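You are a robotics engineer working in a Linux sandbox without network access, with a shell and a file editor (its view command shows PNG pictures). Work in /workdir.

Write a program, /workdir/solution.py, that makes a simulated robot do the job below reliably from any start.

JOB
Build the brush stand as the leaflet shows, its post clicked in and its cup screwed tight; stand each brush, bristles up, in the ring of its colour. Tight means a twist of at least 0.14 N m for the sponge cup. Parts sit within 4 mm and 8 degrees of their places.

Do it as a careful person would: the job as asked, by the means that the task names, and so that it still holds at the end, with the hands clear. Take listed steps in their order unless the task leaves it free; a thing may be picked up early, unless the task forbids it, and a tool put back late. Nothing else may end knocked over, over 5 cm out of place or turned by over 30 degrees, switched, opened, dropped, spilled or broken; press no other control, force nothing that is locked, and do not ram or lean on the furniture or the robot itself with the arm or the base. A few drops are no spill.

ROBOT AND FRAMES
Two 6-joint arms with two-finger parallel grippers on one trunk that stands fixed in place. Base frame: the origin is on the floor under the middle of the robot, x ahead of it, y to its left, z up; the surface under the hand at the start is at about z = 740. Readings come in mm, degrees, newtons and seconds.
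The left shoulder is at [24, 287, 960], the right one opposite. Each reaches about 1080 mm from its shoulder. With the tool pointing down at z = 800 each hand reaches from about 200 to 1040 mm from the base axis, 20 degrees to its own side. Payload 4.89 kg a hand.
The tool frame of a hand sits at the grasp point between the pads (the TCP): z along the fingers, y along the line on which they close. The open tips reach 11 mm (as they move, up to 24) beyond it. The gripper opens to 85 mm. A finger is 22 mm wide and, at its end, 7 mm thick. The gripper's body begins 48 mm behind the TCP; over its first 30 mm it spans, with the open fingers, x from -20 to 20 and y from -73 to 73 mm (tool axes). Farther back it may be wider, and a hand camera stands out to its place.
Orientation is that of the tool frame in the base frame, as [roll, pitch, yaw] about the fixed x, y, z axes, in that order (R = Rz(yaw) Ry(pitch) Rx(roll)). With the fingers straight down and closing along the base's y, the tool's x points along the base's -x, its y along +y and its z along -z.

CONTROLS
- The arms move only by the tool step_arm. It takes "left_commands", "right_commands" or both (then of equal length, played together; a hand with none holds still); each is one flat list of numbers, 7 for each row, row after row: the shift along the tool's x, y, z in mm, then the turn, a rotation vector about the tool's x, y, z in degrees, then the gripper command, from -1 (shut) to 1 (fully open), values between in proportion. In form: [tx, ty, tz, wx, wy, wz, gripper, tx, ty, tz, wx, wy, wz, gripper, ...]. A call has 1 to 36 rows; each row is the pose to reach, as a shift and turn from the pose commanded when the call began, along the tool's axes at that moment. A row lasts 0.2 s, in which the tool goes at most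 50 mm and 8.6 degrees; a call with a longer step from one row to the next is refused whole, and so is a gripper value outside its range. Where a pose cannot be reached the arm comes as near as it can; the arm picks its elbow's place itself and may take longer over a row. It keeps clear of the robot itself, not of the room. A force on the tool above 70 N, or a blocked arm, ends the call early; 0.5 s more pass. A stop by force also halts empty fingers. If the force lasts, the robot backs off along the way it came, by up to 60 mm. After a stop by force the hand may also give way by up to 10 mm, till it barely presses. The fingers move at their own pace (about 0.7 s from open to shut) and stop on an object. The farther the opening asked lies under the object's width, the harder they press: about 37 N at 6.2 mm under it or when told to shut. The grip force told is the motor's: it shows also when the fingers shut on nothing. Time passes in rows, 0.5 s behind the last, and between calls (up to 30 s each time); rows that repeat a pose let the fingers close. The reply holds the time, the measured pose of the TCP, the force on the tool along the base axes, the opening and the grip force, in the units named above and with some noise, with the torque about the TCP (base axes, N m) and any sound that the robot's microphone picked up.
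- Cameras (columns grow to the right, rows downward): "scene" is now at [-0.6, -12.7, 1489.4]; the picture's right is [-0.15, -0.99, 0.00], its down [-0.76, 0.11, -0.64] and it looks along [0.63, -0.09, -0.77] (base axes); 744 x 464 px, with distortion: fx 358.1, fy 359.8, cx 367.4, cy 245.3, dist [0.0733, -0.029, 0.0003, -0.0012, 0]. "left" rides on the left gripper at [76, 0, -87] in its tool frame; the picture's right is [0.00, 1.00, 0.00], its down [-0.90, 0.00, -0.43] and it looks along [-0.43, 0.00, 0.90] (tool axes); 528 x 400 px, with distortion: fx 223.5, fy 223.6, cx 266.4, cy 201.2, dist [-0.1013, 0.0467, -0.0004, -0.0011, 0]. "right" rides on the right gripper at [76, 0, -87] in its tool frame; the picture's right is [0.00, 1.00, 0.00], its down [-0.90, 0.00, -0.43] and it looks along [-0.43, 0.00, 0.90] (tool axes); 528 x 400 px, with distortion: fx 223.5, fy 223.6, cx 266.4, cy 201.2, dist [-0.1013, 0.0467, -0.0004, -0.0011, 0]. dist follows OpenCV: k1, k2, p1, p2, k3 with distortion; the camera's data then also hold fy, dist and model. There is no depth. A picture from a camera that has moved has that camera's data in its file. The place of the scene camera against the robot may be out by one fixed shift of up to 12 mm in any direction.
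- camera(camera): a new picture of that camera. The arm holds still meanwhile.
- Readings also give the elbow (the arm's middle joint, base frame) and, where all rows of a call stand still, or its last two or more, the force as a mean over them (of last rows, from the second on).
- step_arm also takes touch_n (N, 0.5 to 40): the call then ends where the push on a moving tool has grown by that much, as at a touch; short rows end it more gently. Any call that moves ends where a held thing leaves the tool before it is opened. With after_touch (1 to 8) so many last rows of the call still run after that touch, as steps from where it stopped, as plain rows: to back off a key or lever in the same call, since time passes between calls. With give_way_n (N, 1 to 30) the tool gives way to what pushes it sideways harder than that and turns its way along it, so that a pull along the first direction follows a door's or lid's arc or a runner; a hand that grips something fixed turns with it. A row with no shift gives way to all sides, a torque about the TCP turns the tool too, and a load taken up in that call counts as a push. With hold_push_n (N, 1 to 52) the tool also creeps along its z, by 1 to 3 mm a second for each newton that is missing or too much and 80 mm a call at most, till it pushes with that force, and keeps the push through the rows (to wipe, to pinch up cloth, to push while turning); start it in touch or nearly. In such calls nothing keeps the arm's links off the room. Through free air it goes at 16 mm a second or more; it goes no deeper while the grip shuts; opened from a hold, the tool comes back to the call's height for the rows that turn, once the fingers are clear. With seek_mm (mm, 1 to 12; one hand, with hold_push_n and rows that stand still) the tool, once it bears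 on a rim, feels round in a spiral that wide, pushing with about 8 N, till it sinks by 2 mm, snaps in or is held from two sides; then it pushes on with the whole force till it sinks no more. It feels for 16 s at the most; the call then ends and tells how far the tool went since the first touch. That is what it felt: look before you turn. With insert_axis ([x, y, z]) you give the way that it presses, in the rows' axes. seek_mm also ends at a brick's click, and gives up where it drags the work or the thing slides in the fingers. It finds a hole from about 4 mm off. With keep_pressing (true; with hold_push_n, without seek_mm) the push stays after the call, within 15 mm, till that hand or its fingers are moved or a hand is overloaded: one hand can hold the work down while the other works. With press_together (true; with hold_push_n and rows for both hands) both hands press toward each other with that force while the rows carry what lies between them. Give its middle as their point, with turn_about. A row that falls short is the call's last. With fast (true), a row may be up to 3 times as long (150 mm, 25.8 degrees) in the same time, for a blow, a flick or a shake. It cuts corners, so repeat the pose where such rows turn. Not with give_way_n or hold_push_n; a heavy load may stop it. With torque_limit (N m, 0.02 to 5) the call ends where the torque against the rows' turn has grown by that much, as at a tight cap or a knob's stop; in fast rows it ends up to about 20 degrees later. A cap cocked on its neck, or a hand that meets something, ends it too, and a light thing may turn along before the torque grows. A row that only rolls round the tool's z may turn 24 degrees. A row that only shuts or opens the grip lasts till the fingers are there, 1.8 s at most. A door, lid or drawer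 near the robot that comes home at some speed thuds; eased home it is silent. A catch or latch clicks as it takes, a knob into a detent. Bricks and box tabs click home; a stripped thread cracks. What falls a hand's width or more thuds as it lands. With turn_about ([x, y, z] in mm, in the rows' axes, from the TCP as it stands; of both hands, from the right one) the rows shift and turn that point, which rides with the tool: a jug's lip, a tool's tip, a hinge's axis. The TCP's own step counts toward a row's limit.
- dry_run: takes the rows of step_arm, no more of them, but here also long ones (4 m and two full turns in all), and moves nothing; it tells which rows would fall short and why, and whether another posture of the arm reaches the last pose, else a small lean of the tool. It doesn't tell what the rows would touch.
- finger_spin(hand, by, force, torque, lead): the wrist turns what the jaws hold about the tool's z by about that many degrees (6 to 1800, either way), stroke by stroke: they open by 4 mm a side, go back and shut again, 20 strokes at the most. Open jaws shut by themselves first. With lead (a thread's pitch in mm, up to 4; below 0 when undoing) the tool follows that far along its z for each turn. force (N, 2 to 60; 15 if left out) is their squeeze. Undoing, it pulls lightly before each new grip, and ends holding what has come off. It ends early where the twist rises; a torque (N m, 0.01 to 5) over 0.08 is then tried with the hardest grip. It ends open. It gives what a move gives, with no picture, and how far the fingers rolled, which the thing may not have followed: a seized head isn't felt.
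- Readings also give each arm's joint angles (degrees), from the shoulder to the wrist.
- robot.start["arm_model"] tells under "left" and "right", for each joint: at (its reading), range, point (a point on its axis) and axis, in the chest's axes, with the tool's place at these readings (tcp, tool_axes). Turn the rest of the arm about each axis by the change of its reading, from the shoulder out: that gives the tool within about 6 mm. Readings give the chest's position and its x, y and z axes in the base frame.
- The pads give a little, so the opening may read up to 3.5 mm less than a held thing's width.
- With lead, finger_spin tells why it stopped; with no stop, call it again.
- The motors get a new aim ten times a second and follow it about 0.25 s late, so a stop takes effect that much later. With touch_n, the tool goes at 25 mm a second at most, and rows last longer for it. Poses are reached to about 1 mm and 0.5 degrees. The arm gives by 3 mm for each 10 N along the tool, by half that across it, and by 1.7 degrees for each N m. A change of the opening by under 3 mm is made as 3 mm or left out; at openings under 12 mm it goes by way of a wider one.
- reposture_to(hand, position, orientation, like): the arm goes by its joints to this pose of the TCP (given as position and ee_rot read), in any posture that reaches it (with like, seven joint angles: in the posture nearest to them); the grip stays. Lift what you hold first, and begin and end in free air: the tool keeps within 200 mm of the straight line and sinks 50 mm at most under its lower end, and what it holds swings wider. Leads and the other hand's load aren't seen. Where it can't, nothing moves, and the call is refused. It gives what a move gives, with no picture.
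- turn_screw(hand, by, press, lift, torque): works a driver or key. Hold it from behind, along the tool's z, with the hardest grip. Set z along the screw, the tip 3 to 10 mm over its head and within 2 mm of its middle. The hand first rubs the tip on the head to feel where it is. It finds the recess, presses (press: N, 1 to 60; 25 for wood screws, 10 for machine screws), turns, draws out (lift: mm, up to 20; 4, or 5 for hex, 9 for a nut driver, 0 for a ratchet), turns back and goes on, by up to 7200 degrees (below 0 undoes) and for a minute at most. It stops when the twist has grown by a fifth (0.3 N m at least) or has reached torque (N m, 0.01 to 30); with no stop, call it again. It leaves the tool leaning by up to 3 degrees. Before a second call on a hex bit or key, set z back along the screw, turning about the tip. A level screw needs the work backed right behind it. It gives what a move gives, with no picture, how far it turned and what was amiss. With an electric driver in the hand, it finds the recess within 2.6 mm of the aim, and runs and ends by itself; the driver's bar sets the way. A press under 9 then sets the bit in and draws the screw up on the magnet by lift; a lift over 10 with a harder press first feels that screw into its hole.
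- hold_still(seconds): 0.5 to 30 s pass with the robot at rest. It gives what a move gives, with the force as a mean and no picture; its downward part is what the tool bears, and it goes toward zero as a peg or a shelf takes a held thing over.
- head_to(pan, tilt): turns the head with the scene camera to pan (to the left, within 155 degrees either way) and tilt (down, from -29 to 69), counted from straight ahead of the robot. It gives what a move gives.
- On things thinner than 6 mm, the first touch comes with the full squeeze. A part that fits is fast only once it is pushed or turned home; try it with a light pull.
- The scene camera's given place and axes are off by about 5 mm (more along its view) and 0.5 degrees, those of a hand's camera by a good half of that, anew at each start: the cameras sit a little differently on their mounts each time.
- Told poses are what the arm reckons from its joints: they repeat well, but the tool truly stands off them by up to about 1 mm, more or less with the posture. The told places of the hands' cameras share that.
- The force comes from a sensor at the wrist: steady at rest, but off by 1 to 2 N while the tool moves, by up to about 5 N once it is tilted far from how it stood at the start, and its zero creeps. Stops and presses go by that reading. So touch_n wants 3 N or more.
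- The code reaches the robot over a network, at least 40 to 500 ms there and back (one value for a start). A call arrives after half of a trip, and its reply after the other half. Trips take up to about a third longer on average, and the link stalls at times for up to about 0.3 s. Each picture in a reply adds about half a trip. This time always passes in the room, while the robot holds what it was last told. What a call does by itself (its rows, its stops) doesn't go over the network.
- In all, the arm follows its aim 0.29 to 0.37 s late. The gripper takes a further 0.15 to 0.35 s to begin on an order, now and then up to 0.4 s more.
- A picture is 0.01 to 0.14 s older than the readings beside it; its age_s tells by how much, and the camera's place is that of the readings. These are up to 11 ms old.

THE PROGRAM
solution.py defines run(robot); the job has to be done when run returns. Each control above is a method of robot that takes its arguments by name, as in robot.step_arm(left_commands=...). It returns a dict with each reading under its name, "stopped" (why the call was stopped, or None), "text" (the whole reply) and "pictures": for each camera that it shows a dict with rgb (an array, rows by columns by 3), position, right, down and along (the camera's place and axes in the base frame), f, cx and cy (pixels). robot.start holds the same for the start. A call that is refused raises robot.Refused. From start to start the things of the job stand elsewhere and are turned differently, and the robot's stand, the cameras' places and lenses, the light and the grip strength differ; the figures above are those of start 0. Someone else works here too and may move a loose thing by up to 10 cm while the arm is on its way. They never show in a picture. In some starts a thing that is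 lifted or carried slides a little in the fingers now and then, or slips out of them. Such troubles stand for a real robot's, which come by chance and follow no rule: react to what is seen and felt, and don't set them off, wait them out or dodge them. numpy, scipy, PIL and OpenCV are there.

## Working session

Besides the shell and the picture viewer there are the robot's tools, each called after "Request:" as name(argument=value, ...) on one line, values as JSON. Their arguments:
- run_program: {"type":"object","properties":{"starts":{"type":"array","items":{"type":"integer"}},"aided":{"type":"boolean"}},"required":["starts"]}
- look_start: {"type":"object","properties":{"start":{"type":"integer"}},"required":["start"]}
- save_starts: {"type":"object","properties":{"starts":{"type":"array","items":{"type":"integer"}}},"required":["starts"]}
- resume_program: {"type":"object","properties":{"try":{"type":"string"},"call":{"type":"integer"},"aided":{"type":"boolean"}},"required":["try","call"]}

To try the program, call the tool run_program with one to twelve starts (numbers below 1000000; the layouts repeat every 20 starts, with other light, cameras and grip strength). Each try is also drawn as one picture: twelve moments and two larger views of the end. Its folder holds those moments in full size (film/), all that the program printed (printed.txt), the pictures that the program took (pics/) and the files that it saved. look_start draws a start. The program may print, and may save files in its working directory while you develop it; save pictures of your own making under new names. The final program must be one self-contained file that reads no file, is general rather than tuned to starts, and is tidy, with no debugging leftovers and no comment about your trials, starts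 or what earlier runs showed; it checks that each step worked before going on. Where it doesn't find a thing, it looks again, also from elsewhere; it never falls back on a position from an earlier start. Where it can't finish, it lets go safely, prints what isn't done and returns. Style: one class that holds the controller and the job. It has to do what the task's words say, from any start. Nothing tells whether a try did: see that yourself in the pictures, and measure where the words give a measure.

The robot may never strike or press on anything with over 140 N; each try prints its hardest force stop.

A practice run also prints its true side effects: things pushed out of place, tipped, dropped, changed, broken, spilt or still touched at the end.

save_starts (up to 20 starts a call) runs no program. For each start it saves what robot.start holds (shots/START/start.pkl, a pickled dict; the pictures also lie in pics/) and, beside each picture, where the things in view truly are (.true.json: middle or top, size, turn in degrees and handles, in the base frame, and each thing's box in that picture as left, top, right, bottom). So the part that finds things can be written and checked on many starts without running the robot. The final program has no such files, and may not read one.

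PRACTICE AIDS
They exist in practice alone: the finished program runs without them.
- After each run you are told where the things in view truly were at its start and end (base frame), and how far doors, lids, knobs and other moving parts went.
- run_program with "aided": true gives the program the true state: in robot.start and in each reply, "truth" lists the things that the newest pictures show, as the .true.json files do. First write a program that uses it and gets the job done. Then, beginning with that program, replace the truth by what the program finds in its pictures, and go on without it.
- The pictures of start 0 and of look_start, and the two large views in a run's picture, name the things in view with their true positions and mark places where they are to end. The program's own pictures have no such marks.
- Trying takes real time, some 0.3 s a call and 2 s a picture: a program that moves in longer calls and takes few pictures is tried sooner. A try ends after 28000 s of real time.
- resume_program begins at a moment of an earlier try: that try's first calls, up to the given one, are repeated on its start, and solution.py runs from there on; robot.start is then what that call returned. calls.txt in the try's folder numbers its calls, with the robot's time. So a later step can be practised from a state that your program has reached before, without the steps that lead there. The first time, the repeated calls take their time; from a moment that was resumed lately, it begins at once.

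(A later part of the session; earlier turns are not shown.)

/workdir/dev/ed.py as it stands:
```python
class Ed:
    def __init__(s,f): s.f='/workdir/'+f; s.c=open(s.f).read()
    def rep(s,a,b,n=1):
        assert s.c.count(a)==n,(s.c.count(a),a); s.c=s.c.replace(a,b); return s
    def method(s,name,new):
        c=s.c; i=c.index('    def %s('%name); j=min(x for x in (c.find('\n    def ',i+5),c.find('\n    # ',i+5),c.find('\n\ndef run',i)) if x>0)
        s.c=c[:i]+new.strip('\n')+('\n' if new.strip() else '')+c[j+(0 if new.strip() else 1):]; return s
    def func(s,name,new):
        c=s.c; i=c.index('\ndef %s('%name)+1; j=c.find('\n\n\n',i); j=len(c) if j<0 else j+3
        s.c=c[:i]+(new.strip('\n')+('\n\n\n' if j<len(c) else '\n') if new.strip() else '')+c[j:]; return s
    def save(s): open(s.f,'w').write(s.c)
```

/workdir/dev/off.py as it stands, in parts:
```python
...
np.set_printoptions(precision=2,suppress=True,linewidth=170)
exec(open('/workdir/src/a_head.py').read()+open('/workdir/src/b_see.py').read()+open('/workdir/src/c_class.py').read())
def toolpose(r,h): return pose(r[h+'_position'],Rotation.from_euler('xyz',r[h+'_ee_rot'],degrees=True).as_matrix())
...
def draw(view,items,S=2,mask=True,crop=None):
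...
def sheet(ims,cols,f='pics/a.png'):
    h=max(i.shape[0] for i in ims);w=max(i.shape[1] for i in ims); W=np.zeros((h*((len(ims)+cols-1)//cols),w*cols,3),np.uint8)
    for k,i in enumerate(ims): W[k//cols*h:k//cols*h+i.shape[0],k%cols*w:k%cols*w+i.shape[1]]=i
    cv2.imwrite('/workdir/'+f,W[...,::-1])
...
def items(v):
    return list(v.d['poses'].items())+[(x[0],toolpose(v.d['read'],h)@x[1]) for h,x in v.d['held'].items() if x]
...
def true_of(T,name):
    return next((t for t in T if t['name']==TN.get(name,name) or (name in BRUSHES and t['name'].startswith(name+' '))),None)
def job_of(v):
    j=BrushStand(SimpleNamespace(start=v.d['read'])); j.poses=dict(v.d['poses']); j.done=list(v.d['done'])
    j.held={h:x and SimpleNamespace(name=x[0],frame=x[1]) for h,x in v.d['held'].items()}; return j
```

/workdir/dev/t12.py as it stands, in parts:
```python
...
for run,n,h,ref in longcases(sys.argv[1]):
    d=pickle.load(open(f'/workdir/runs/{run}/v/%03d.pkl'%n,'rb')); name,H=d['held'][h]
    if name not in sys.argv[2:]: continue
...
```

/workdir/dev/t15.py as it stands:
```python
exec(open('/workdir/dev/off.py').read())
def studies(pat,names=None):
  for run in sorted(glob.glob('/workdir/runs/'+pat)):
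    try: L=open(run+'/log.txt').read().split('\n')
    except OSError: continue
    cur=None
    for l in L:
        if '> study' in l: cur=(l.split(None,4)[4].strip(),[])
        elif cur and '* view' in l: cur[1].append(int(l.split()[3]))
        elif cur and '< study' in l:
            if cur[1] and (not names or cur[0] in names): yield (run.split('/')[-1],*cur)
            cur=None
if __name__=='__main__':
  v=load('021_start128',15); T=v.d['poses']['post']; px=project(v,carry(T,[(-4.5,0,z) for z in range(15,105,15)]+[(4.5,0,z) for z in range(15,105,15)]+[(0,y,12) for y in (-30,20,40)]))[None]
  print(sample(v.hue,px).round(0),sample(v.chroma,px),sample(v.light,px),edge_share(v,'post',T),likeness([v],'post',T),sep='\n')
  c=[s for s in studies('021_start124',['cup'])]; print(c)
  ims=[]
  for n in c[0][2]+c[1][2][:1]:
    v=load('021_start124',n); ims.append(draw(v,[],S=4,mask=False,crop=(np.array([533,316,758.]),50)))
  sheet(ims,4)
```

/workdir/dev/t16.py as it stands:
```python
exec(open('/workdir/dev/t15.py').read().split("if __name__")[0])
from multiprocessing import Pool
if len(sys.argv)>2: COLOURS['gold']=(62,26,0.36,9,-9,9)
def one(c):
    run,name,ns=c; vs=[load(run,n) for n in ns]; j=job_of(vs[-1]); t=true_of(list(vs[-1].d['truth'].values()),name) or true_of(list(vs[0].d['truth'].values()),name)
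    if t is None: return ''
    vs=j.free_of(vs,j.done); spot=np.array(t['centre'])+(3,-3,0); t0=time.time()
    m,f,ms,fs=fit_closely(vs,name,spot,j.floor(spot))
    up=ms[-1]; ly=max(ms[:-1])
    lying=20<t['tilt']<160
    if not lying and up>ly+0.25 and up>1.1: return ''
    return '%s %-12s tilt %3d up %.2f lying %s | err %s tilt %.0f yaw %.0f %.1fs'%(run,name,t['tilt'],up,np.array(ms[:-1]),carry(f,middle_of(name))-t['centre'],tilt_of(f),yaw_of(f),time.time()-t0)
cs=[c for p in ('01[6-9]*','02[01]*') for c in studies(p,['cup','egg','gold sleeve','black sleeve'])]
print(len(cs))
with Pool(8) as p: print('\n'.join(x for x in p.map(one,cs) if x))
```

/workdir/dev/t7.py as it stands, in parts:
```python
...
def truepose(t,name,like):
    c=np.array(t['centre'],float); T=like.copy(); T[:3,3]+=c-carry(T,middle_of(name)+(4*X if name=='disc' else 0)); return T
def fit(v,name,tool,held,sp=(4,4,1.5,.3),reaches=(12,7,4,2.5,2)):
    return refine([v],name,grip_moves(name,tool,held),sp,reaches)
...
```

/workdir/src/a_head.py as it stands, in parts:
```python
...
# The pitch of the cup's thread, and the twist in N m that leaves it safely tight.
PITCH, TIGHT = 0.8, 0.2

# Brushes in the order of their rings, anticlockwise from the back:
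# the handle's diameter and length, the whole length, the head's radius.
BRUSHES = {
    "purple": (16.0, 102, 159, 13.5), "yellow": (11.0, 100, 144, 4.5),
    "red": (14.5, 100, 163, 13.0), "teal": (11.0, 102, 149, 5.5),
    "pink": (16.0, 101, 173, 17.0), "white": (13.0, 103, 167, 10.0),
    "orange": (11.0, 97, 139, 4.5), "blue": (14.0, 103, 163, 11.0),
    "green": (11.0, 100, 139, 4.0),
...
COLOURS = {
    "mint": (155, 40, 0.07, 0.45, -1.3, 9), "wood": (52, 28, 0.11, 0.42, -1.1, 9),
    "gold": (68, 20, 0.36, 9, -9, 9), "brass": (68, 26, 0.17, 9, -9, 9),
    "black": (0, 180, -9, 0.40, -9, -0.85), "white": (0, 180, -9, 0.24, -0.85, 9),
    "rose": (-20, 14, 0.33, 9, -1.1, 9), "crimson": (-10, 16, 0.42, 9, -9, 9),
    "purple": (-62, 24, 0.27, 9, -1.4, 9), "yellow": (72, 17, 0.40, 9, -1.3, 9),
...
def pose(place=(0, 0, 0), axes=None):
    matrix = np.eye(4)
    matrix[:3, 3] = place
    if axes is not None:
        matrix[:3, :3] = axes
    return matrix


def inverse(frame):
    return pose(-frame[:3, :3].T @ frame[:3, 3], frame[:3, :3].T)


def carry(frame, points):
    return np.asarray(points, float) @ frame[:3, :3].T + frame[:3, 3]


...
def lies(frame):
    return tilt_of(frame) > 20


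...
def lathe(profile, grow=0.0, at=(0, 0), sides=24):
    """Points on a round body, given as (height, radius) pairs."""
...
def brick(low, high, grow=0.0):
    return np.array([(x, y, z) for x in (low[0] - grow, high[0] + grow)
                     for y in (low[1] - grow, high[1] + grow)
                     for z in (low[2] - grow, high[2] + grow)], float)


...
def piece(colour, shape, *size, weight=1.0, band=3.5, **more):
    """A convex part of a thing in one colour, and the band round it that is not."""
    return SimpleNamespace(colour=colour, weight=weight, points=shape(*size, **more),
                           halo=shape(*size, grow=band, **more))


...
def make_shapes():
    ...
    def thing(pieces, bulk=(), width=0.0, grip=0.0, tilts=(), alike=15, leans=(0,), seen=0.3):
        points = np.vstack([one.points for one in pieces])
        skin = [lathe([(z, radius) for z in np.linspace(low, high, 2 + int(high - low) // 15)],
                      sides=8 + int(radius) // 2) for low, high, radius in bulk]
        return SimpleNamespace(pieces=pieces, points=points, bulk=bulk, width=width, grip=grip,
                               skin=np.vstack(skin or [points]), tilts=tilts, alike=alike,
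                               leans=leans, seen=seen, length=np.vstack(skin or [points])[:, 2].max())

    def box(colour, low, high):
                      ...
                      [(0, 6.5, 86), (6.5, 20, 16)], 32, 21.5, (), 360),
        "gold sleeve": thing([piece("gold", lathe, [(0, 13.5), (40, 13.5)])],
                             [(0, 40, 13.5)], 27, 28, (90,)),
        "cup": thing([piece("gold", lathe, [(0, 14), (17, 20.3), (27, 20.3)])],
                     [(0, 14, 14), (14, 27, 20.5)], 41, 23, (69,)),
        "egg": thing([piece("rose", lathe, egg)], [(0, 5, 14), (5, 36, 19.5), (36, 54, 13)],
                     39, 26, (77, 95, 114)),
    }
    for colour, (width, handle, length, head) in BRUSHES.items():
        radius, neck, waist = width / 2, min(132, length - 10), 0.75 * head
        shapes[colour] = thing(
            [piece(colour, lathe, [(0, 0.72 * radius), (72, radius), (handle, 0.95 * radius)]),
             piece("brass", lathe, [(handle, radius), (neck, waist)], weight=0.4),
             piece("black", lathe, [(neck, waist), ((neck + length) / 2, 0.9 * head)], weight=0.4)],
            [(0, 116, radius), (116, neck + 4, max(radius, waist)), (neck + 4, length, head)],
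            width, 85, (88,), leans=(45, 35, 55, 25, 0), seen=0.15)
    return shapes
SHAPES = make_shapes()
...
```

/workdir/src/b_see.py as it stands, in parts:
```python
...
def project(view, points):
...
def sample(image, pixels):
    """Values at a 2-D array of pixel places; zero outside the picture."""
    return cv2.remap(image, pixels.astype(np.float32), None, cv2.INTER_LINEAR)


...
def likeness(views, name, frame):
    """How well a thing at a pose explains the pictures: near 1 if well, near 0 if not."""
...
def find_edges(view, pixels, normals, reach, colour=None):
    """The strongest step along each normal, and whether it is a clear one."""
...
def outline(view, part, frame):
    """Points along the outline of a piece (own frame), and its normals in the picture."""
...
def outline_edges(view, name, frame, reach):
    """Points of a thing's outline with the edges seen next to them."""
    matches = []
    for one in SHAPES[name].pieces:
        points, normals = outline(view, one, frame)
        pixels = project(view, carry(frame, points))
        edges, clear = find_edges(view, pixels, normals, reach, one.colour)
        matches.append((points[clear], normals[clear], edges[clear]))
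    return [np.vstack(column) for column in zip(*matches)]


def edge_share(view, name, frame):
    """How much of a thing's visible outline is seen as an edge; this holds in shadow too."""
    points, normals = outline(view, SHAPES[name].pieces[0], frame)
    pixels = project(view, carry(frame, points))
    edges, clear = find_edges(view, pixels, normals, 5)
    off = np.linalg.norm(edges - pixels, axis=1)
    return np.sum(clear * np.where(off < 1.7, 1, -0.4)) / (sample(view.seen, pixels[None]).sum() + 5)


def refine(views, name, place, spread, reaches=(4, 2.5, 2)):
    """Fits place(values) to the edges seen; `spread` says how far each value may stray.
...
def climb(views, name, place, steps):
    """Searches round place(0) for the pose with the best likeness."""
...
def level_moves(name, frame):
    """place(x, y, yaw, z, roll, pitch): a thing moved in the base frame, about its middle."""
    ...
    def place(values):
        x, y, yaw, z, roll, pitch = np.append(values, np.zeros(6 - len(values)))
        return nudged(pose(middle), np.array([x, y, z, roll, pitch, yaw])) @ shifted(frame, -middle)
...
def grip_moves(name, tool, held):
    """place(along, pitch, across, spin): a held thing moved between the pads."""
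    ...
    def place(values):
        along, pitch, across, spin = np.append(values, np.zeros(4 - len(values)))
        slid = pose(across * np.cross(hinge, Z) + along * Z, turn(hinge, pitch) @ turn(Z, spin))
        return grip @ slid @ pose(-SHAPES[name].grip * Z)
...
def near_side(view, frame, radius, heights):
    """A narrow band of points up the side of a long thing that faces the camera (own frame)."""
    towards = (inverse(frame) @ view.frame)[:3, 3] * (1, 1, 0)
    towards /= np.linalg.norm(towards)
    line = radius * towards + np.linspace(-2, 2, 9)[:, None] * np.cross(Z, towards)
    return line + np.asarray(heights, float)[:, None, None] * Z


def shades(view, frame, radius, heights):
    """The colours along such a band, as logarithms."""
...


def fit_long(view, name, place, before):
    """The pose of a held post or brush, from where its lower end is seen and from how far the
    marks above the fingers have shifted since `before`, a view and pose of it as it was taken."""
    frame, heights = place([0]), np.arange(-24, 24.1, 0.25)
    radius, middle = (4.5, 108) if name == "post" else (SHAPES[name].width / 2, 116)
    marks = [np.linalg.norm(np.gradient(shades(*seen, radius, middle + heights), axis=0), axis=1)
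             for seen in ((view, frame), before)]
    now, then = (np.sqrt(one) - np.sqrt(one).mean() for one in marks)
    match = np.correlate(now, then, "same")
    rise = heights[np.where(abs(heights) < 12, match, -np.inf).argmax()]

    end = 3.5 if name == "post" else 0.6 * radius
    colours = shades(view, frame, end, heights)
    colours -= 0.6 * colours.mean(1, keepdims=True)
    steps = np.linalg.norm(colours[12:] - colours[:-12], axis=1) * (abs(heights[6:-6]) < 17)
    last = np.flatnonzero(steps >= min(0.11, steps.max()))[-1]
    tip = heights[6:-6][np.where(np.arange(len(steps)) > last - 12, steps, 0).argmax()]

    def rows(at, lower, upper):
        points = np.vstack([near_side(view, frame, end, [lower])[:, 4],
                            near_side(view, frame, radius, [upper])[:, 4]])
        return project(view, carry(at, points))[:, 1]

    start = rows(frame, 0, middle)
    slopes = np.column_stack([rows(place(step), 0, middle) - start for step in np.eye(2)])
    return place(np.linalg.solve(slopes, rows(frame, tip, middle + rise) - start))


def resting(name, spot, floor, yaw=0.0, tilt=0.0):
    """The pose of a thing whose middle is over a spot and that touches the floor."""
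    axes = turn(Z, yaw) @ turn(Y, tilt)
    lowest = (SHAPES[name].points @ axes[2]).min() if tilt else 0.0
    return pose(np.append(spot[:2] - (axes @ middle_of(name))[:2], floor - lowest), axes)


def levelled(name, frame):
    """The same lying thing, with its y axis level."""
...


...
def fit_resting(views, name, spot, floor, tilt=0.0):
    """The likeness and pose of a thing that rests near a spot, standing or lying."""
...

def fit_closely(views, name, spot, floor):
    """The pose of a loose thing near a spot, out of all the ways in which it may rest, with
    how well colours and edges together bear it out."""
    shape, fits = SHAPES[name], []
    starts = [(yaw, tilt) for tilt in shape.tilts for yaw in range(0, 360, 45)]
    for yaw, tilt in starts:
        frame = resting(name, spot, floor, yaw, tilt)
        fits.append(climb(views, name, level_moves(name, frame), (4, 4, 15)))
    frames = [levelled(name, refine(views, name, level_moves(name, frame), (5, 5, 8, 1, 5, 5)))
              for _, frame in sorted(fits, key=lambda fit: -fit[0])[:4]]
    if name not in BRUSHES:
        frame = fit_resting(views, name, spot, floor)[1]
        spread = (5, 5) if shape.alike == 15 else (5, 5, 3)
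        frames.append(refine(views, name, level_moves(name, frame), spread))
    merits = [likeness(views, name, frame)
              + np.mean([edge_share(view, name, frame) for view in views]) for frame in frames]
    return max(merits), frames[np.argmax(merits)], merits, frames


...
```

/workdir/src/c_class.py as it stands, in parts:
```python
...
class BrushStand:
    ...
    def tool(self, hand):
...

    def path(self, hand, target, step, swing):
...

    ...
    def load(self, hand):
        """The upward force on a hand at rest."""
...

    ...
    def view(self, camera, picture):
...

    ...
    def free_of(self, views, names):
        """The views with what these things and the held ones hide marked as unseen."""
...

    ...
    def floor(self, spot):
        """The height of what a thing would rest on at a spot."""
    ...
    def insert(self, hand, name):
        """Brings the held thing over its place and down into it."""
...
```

```bash
cd /workdir && cat > /tmp/ed4.py <<'E'
import sys; sys.path.insert(0,'/workdir/dev')
from ed import Ed
b=Ed('src/b_see.py')
b.rep('''levelled(name, refine(views, name, level_moves(name, frame), (5, 5, 8, 1, 5, 5)))
''','''refine(views, name, level_moves(name, frame), (5, 5, 8))
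''').save()
E
python3 /tmp/ed4.py; sed -i "s/\['cup','egg','gold sleeve','black sleeve'\]/['cup']/; s/Pool(8)/Pool(2)/; s/return '%s %-12s tilt.*/return '%s t%d %.2f %.2f;'%(run[9:],t['tilt'],up,ly)/; s/'\\\\n'.join/' '.join/; /up>ly+0.25/d" dev/t16.py; OMP_NUM_THREADS=1 python3 dev/t16.py x; OMP_NUM_THREADS=1 python3 dev/t16.py
```

```text
27
17 t0 1.42 1.14; 22 t0 1.24 1.08; 23 t0 1.11 1.16; 8 t0 1.22 1.03; 105 t0 1.34 1.17; 106 t0 1.17 1.07; 109 t0 1.28 1.11; 110 t0 1.18 1.15; 111 t0 1.27 1.22; 113 t0 1.29 1.16; 117 t0 1.36 1.21; 117 t0 1.38 1.20; 117 t0 1.36 1.18; 120 t0 1.32 1.10; 121 t69 1.00 1.23; 121 t0 1.19 1.14; 122 t0 1.31 1.24; 123 t0 1.25 1.13; 124 t68 0.90 1.36; 124 t68 0.96 1.36; 124 t0 1.28 1.12; 125 t0 1.19 1.16; 126 t0 1.28 1.05; 127 t0 1.33 1.16; 129 t0 1.33 1.19; 130 t0 1.27 1.11; 131 t0 1.37 1.16;
27
17 t0 1.42 1.14; 22 t0 1.24 1.08; 23 t0 1.11 1.16; 8 t0 1.22 1.03; 105 t0 1.34 1.17; 106 t0 1.17 1.07; 109 t0 1.28 1.11; 110 t0 1.18 1.15; 111 t0 1.27 1.22; 113 t0 1.29 1.16; 117 t0 1.36 1.21; 117 t0 1.38 1.20; 117 t0 1.36 1.18; 120 t0 1.32 1.10; 121 t69 1.00 1.23; 121 t0 1.19 1.14; 122 t0 1.31 1.24; 123 t0 1.25 1.13; 124 t68 0.90 1.36; 124 t68 0.96 1.36; 124 t0 1.28 1.12; 125 t0 1.19 1.16; 126 t0 1.28 1.05; 127 t0 1.33 1.16; 129 t0 1.33 1.19; 130 t0 1.27 1.11; 131 t0 1.37 1.16;
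```

```bash
cd /workdir && cat > dev/t17.py <<'E'
exec(open('/workdir/dev/t15.py').read().split("if __name__")[0])
from multiprocessing import Pool
COLOURS['gold']=(62,26,0.36,9,-9,9)
ST=[piece('gold',lathe,[(0,14),(16,14)]),piece('gold',lathe,[(16,20.3),(27,20.3)])]
def es(view,frame,parts,tol):
    tot=n=0
    for p in parts:
        points,normals=outline(view,p,frame); px=project(view,carry(frame,points))
        keep=np.ones(len(px),bool)
        for q in parts:
            if q is not p:
                h=cv2.convexHull(project(view,carry(frame,q.points))); keep&=np.array([cv2.pointPolygonTest(h,(float(x),float(y)),True)<-.5 for x,y in px])
        if not keep.any(): continue
        e,c=find_edges(view,px[keep],normals[keep],5); off=np.linalg.norm(e-px[keep],axis=1)
        tot+=np.sum(c*np.where(off<tol,1,-.4)); n+=sample(view.seen,px[keep][None]).sum()
    return tot/(n+5)
def one(c):
    run,name,ns=c; vs=[load(run,n) for n in ns]; j=job_of(vs[-1]); t=true_of(list(vs[-1].d['truth'].values()),name)
    vs=j.free_of(vs,j.done); spot=np.array(t['centre'])+(3,-3,0)
    m,f,ms,fs=fit_closely(vs,name,spot,j.floor(spot)); out=[t['tilt']]
    L=np.array([likeness(vs,name,f) for f in fs]); out.append(L[-1]-L[:-1].max())
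    for parts,tol in ((SHAPES['cup'].pieces,1.7),(SHAPES['cup'].pieces,1.0),(ST,1.7),(ST,1.0)):
        M=L+[np.mean([es(v,f,parts,tol) for v in vs]) for f in fs]; out.append(M[-1]-M[:-1].max())
    return out
cs=[c for p in ('01[6-9]*','02[01]*') for c in studies(p,['cup'])]
with Pool(2) as p: R=np.array(p.map(one,cs))
print(np.percentile(R[R[:,0]==0],(0,25,50),axis=0)); print(R[R[:,0]>0])
E
OMP_NUM_THREADS=1 python3 dev/t17.py
```

```text
[[ 0.    0.05 -0.01  0.04  0.08  0.13]
 [ 0.    0.09  0.09  0.16  0.14  0.2 ]
 [ 0.    0.09  0.14  0.23  0.19  0.25]]
[[69.   -0.08 -0.24 -0.2  -0.38 -0.29]
 [68.   -0.12 -0.47 -0.36 -0.54 -0.48]
 [68.   -0.13 -0.41 -0.36 -0.51 -0.47]]
```

```bash
cd /workdir && cat > /tmp/ed5.py <<'E'
import sys; sys.path.insert(0,'/workdir/dev')
from ed import Ed
a=Ed('src/a_head.py')
a.rep('"gold": (68, 20, 0.36','"gold": (62, 26, 0.36')
a.rep('''        return SimpleNamespace(pieces=pieces, points=points, bulk=bulk, width=width, grip=grip,
                               skin=np.vstack(skin or [points]), tilts=tilts, alike=alike,
                               leans=leans, seen=seen, length=np.vstack(skin or [points])[:, 2].max())
''','''        skin = np.vstack(skin or [points])
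        return SimpleNamespace(pieces=pieces, points=points, outlines=[pieces[0].points], bulk=bulk,
                               skin=skin, length=skin[:, 2].max(), width=width, grip=grip,
                               tilts=tilts, alike=alike, leans=leans, seen=seen)
''')
a.rep('''    for colour, (width, handle, length, head) in BRUSHES.items():''','''    shapes["cup"].outlines = [lathe([(0, 14), (16, 14)]), lathe([(16, 20.3), (27, 20.3)])]
    for colour, (width, handle, length, head) in BRUSHES.items():''')
a.rep('''PITCH, TIGHT = 0.8, 0.2
''','''PITCH, TIGHT = 0.8, 0.2
# How deep the post stands in the parts board, and the opening that holds the soft egg.
POST_SLOT, EGG_GRIP = 12.0, 25.0
''')
a.save()
b=Ed('src/b_see.py')
b.func('outline','''
def outline(view, body, frame):
    """Points along the outline of a convex body (own frame), and its normals in the picture."""
    pixels = project(view, carry(frame, body))
    order = cv2.convexHull(pixels, returnPoints=False)[:, 0]
    order = np.append(order, order[0])
    sides = np.diff(pixels[order], axis=0)
    walked = np.append(0, np.cumsum(np.linalg.norm(sides, axis=1) + 1e-6))
    stops = np.linspace(0, walked[-1], int(np.clip(walked[-1] / 4, 8, 70)), endpoint=False)
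    side = np.searchsorted(walked, stops, "right") - 1
    points = np.column_stack([np.interp(stops, walked, c) for c in body[order].T])
    return points, sides[side, ::-1] * (1, -1) / np.diff(walked)[side, None]
''')
b.rep('outline(view, one, frame)','outline(view, one.points, frame)')
b.func('edge_share','''
def edge_share(view, name, frame, within=1.7):
    """How much of a thing's visible outline is seen as an edge; this holds in shadow too."""
    bodies, found, visible = SHAPES[name].outlines, 0.0, 5.0
    for body in bodies:
        points, normals = outline(view, body, frame)
        pixels = project(view, carry(frame, points))
        edges, clear = find_edges(view, pixels, normals, 5)
        seen = sample(view.seen, pixels[None])[0]
        for other in bodies:
            if other is not body:
                hull = cv2.convexHull(project(view, carry(frame, other)))
                seen *= [cv2.pointPolygonTest(hull, at, True) < -0.5 for at in pixels.tolist()]
        off = np.linalg.norm(edges - pixels, axis=1)
        found += np.sum(seen * clear * np.where(off < within, 1, -0.4))
        visible += seen.sum()
    return found / visible


def evidence(views, name, frame):
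    """How well colours and edges together bear out a thing at a pose."""
    edges = np.mean([edge_share(view, name, frame, 1.1) for view in views])
    return likeness(views, name, frame) + edges
''')
b.func('fit_closely','''
def fit_closely(views, name, spot, floor):
    """The evidence and pose of a loose thing near a spot, out of all the ways it may rest."""
    shape, fits = SHAPES[name], []
    for tilt, yaw in product(shape.tilts, range(0, 360, 45)):
        frame = resting(name, spot, floor, yaw, tilt)
        fits.append(climb(views, name, level_moves(name, frame), (4, 4, 15)))
    frames = [refine(views, name, level_moves(name, frame), (5, 5, 8))
              for _, frame in sorted(fits, key=lambda fit: -fit[0])[:4]]
    if name not in BRUSHES:
        frame = fit_resting(views, name, spot, floor)[1]
        frames.append(refine(views, name, level_moves(name, frame), (5, 5, 3)))
    score, frame = max(((evidence(views, name, frame) - 0.08 * lies(frame), frame)
                        for frame in frames), key=lambda fit: fit[0])
    if lies(frame):
        frame = levelled(name, refine(views, name, level_moves(name, frame), (5, 5, 8, 1, 5, 5)))
    return score, frame
''')
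b.rep('''if tilt else 0.0
    return pose(np.append''','''if tilt else POST_SLOT * (name == "post")
    return pose(np.append''')
b.func('fit_long','''
def rise_of_marks(view, name, frame, before):
    """How far a held brush's ferrule has shifted since `before`, a view and pose of it."""
    heights = np.arange(-26, 26.1, 0.25)
    marks = [np.linalg.norm(np.gradient(shades(*seen, SHAPES[name].width / 2, 116 + heights),
                                        axis=0), axis=1) for seen in ((view, frame), before)]
    now, then = (np.sqrt(one) - np.sqrt(one).mean() for one in marks)
    match = np.correlate(now, then, "same")
    return heights[np.where(abs(heights + 4) < 14, match, -np.inf).argmax()]


def swing_of_tip(view, name, place):
    """How far a long thing at place(0) has swung about the pads, from where its end is seen."""
    frame, heights = place(0), np.arange(-20, 20.1, 0.25)
    radius = 3.5 if name == "post" else 0.3 * SHAPES[name].width
    colours = shades(view, frame, radius, heights)
    colours -= 0.6 * colours.mean(1, keepdims=True)
    steps = np.linalg.norm(colours[12:] - colours[:-12], axis=1)
    last = np.flatnonzero(steps >= min(0.11, steps.max()))[-1]
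    end = heights[6:-6][np.where(np.arange(len(steps)) > last - 12, steps, 0).argmax()]
    tip, seen = near_side(view, frame, radius, [0, end])[:, 4]
    rows = project(view, [carry(frame, tip), carry(place(1), tip), carry(frame, seen)])[:, 1]
    return np.clip((rows[2] - rows[0]) / (rows[1] - rows[0]), -12, 12)


def fit_held(view, name, place, before):
    """Two poses of a held thing: one slid only along its axis, and one that has swung too."""
    if name in BRUSHES:
        along = rise_of_marks(view, name, place([0]), before)
    else:
        along = max(np.arange(-20, 8.1, 0.5), key=lambda by: evidence([view], name, place([by])))
    if SHAPES[name].length > 100:
        swung = place([along, swing_of_tip(view, name, lambda by: place([along, by]))])
    else:
        swung = refine([view], name, lambda values: place(values + (along, 0, 0, 0)),
                       (3, 4, 1.5, 0.3), (7, 4, 2.5, 2))
    return place([along]), swung
''')
b.save()
E
python3 /tmp/ed5.py; cat > dev/t18.py <<'E'
exec(open('/workdir/dev/t7.py').read().split("if __name__")[0])
from collections import defaultdict
def hcases(pat):
  for run in sorted(glob.glob('/workdir/runs/'+pat)):
    L=open(run+'/log.txt').read().split('\n'); last=ref=None
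    for i,l in enumerate(L):
        if '* view' in l: last=int(l.split()[3])
        if '< pick' in l or '< take' in l: ref=last
        if '> check_grip' in l: yield run.split('/')[-1],(int(L[i+1].split()[3]) if 'view' in L[i+1] else last),l.split()[3],ref
def one(c):
    run,n,h,ref=c
    v=load(run,n); name,H=v.d['held'][h]; r=load(run,ref); tool=toolpose(v.d['read'],h); t=true_of(list(v.d['truth'].values()),name)
    if t is None or name not in r.d['poses']: return None
    before=(r,r.d['poses'][name]); T0=tool@H; ax=np.cross(tool[:3,1],Z); T=truepose(t,name,T0)
    A,F=fit_held(v,name,grip_moves(name,tool,H),before)
    H2=inverse(tool)@grip_moves(name,tool,H)([11]); A2,_=fit_held(v,name,grip_moves(name,tool,H2),before)
    return name,run[9:]+':%d'%n,(T-T0)[2,3],(A-T)[2,3],(A2-T)[2,3],(F-T)[:3,3]@ax,(F-T)[2,3],t['tilt']
from multiprocessing import Pool
with Pool(2) as p: R=[x for x in p.map(one,list(hcases(sys.argv[1]))) if x]
for name in ('post','black sleeve','disc','gold sleeve','cup','egg',None):
    X_=[x for x in R if x[0]==name or (name is None and x[0] in BRUSHES)]; M=np.array([x[2:7] for x in X_])
    print(name,len(M),'mean',M.mean(0),'sd',M.std(0))
    for x in X_:
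        if abs(x[2])>2 or max(map(abs,x[3:7]))>2.5: print('    ',x[0],x[1],np.array(x[2:]).round(1))
E
OMP_NUM_THREADS=1 python3 dev/t18.py '02[01]*'
```

```text
post 19 mean [ 0.35 -3.83 -3.83  0.89 -3.81] sd [0.36 1.79 1.79 0.78 1.78]
     post 106:18 [ 0.4 -4.4 -4.4  1.5 -4.4  0. ]
     post 107:18 [ 0.1 -5.1 -5.1  0.4 -5.1  0. ]
     post 110:18 [ 0.4 -4.9 -4.9  0.8 -4.9  0. ]
     post 111:18 [ 0.5 -5.  -5.   1.9 -5.   0. ]
     post 113:18 [ 0.6 -5.1 -5.1  2.1 -5.1  0. ]
     post 117:18 [ 1.  -4.  -4.   0.7 -4.   0. ]
     post 120:17 [ 0.2 -4.7 -4.7  2.  -4.7  0. ]
     post 121:17 [ 0.9 -5.9 -5.9 -0.2 -5.9  0. ]
     post 122:17 [ 0.2 -5.2 -5.2  0.3 -5.2  0. ]
     post 123:17 [ 0.6 -5.1 -5.1  1.  -5.1  0. ]
     post 125:17 [ 0.3 -5.3 -5.3 -0.1 -5.3  0. ]
     post 127:17 [-0.4 -4.6 -4.6  1.6 -4.6  0. ]
     post 129:17 [-0.2 -4.3 -4.3  2.2 -4.3  0. ]
     post 130:17 [-0.3 -4.2 -4.2  1.3 -4.2  0. ]
black sleeve 19 mean [-0.51 -0.23 -0.23  0.29 -0.36] sd [2.09 0.82 0.82 0.99 0.8 ]
     black sleeve 129:25 [-9.3  0.8  0.8  1.5  0.2  1. ]
disc 19 mean [-0.15 -0.92 -0.92 -0.21  0.08] sd [0.33 1.2  1.2  0.74 0.51]
     disc 125:33 [ 0.5 -3.5 -3.5  0.  -0.8  0. ]
gold sleeve 19 mean [-0.65 -0.08  0.42  0.13 -0.29] sd [2.89 0.79 1.87 0.77 0.69]
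     gold sleeve 121:42 [-12.8  -1.7   7.8  -1.   -1.4   0. ]
cup 18 mean [-0.29 -0.07 -0.07  0.76 -0.81] sd [1.17 0.61 0.61 0.94 0.68]
     cup 109:64 [-5.  -1.  -1.   2.1 -1.6  2. ]
egg 18 mean [ 0.03 -1.36 -1.36 -0.25 -1.59] sd [0.99 0.8  0.8  0.76 0.81]
     egg 109:75 [ 0.  -2.5 -2.5 -0.8 -2.4  0. ]
     egg 110:74 [ 2.7 -0.7 -0.7 -0.  -1.   3. ]
     egg 117:86 [ 2.3 -0.8 -0.8 -0.9 -0.8  4. ]
     egg 120:58 [ 0.5 -2.  -2.  -0.9 -2.6  0. ]
     egg 121:64 [-0.5 -2.  -2.  -1.7 -2.6  0. ]
None 130 mean [ 0.05  0.01  0.04 -0.31  0.02] sd [0.63 0.51 0.54 1.38 0.52]
     white 113:117 [-0.1  0.6  0.6 -3.6  0.7  0. ]
     blue 113:131 [ 0.1  0.2  0.2 -3.   0.2  0. ]
     red 117:115 [ 0.2 -0.2 -0.2 -2.6 -0.2  0. ]
     blue 117:150 [4.2 0.  0.3 0.4 0.  0. ]
     teal 120:83 [ 0.3 -0.6 -0.6  2.6 -0.6  0. ]
     white 121:99 [-0.   2.3  2.5 -2.3  2.3  0. ]
     white 122:94 [-0.6  0.8  0.8 -3.5  0.9  0. ]
     white 125:95 [-0.3  0.5  0.5 -3.2  0.6  1. ]
     white 126:93 [ 0.7 -0.2 -0.2 -2.5 -0.1  0. ]
     white 130:94 [ 0.3  2.5  2.5 -5.2  2.6  0. ]
     white 130:95 [-2.7  0.2  0.2  5.5  0.3  3. ]
     white 131:105 [ 2.3  0.7  0.7 -2.4  0.7  0. ]
```

```bash
cd /workdir && cat > dev/t19.py <<'E'
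exec(open('/workdir/dev/t18.py').read().split("def one")[0])
ims=[]
for run,n,h,ref in hcases('02[01]*'):
    d=pickle.load(open(f'/workdir/runs/{run}/v/%03d.pkl'%n,'rb')); name,H=d['held'][h]
    if name!='post': continue
    v=load(run,n); tool=toolpose(v.d['read'],h); pl=grip_moves(name,tool,H); A=np.arange(-20,8.1,.5); out=[]
    stud=lathe([(109,2.5),(121,2.5)]); body=brick((-4.5,-7,0),(4.5,7,107))
    ch=np.vstack([body,brick((-3.5,-5,0),(3.5,5,110))])
    for ol in ([body],[body,stud],[ch,stud],[stud]):
        SHAPES['post'].outlines=ol
        E=np.array([edge_share(v,name,pl([a]),1.1) for a in A]); L=np.array([likeness([v],name,pl([a])) for a in A])
        out+=[A[E.argmax()],A[(E+L).argmax()]]
    print(run,np.array(out))
    if len(ims)<8: ims.append(draw(v,[(name,tool@H)] if len(ims)%2 else [],S=5,mask=False,crop=(carry(tool@H,105*Z),40)))
sheet(ims,4)
E
OMP_NUM_THREADS=1 python3 dev/t19.py
```

```text
020_start105 [ 0.   0.  -0.5 -0.5 -2.  -2.   4.5  4.5]
020_start106 [-10.   -4.   -5.5  -5.5 -16.   -5.5 -16.   -5.5]
020_start107 [-6.  -5.   1.   5.  -2.   2.5  4.5  5. ]
020_start109 [-1.5 -1.5 -5.  -5.5  8.   7.5  8.   7.5]
020_start110 [-10.   -4.5  -4.    0.   -5.   -2.    5.5   5.5]
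020_start111 [-4.5 -4.5 -4.   0.  -6.5 -2.5  0.   0. ]
020_start113 [-4.5 -4.5  0.   0.  -2.  -2.   5.  -0.5]
020_start117 [-2.5 -3.  -2.5 -3.  -2.5 -1.5  1.5  1.5]
021_start120 [ -4.5  -4.5 -16.   -4.  -19.5  -0.5 -14.   -4.5]
021_start121 [-5. -5. -5. -5. -3. -3.  4. -1.]
021_start122 [-5.  -5.  -4.  -4.  -1.5 -1.5  6.   5.5]
021_start123 [-10.5  -4.5 -17.   -4.5 -17.5  -2.5 -17.    5. ]
021_start124 [0.5 0.5 0.5 0.5 1.5 1.5 6.  6. ]
021_start125 [-5.  -5.  -4.  -5.  -1.5 -1.5  6.   6. ]
021_start126 [ -0.5  -0.5 -17.   -3.  -12.5  -3.  -17.    8. ]
021_start127 [-0.5 -5.  -0.5 -5.  -3.  -5.  -6.  -6. ]
021_start129 [ -4.5  -4.5  -4.   -4.  -15.   -3.5 -15.5  -6. ]
021_start130 [-9.5 -4.5 -4.5 -4.5 -4.5 -4.5 -1.  -1. ]
021_start131 [-1.  -1.  -0.5 -1.5 -2.5 -2.5  4.   4. ]
```

View /workdir/pics/a.png

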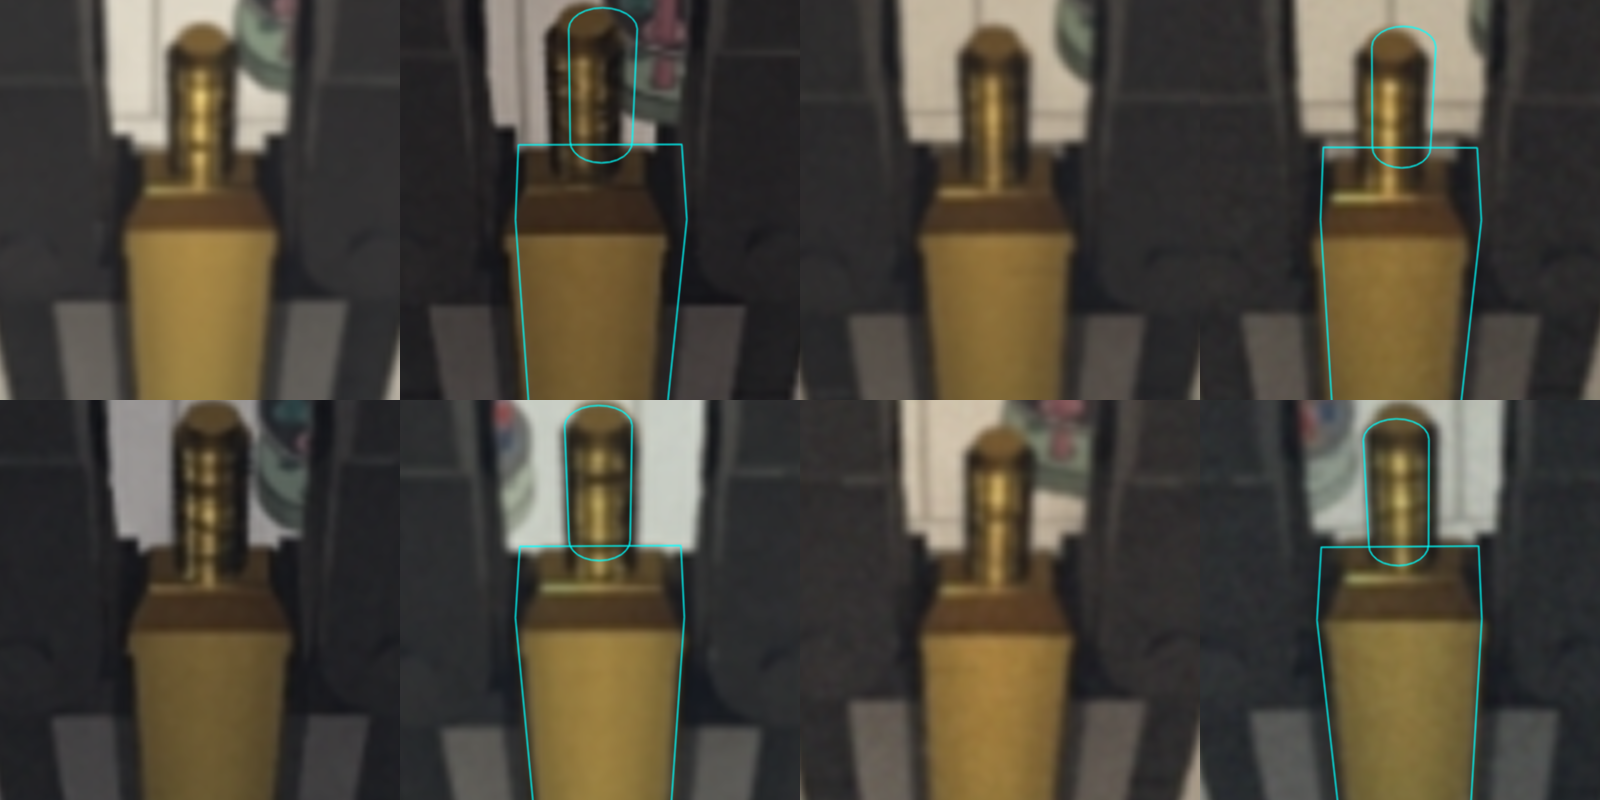

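```bash
cd /workdir && wc -l src/*.py && cat build.sh
```

```text
  393 src/a_head.py
  401 src/b_see.py
  749 src/c_class.py
 1543 total
#!/bin/bash
cd /workdir
cat src/a_head.py src/b_see.py src/c_class.py > solution.py
if [ -n "$1" ]; then cat dev/wrap.py >> solution.py; fi
if [ -n "$2" ]; then cat dev/$2.py >> solution.py; fi
python3 -m py_compile solution.py && wc -l solution.py
```

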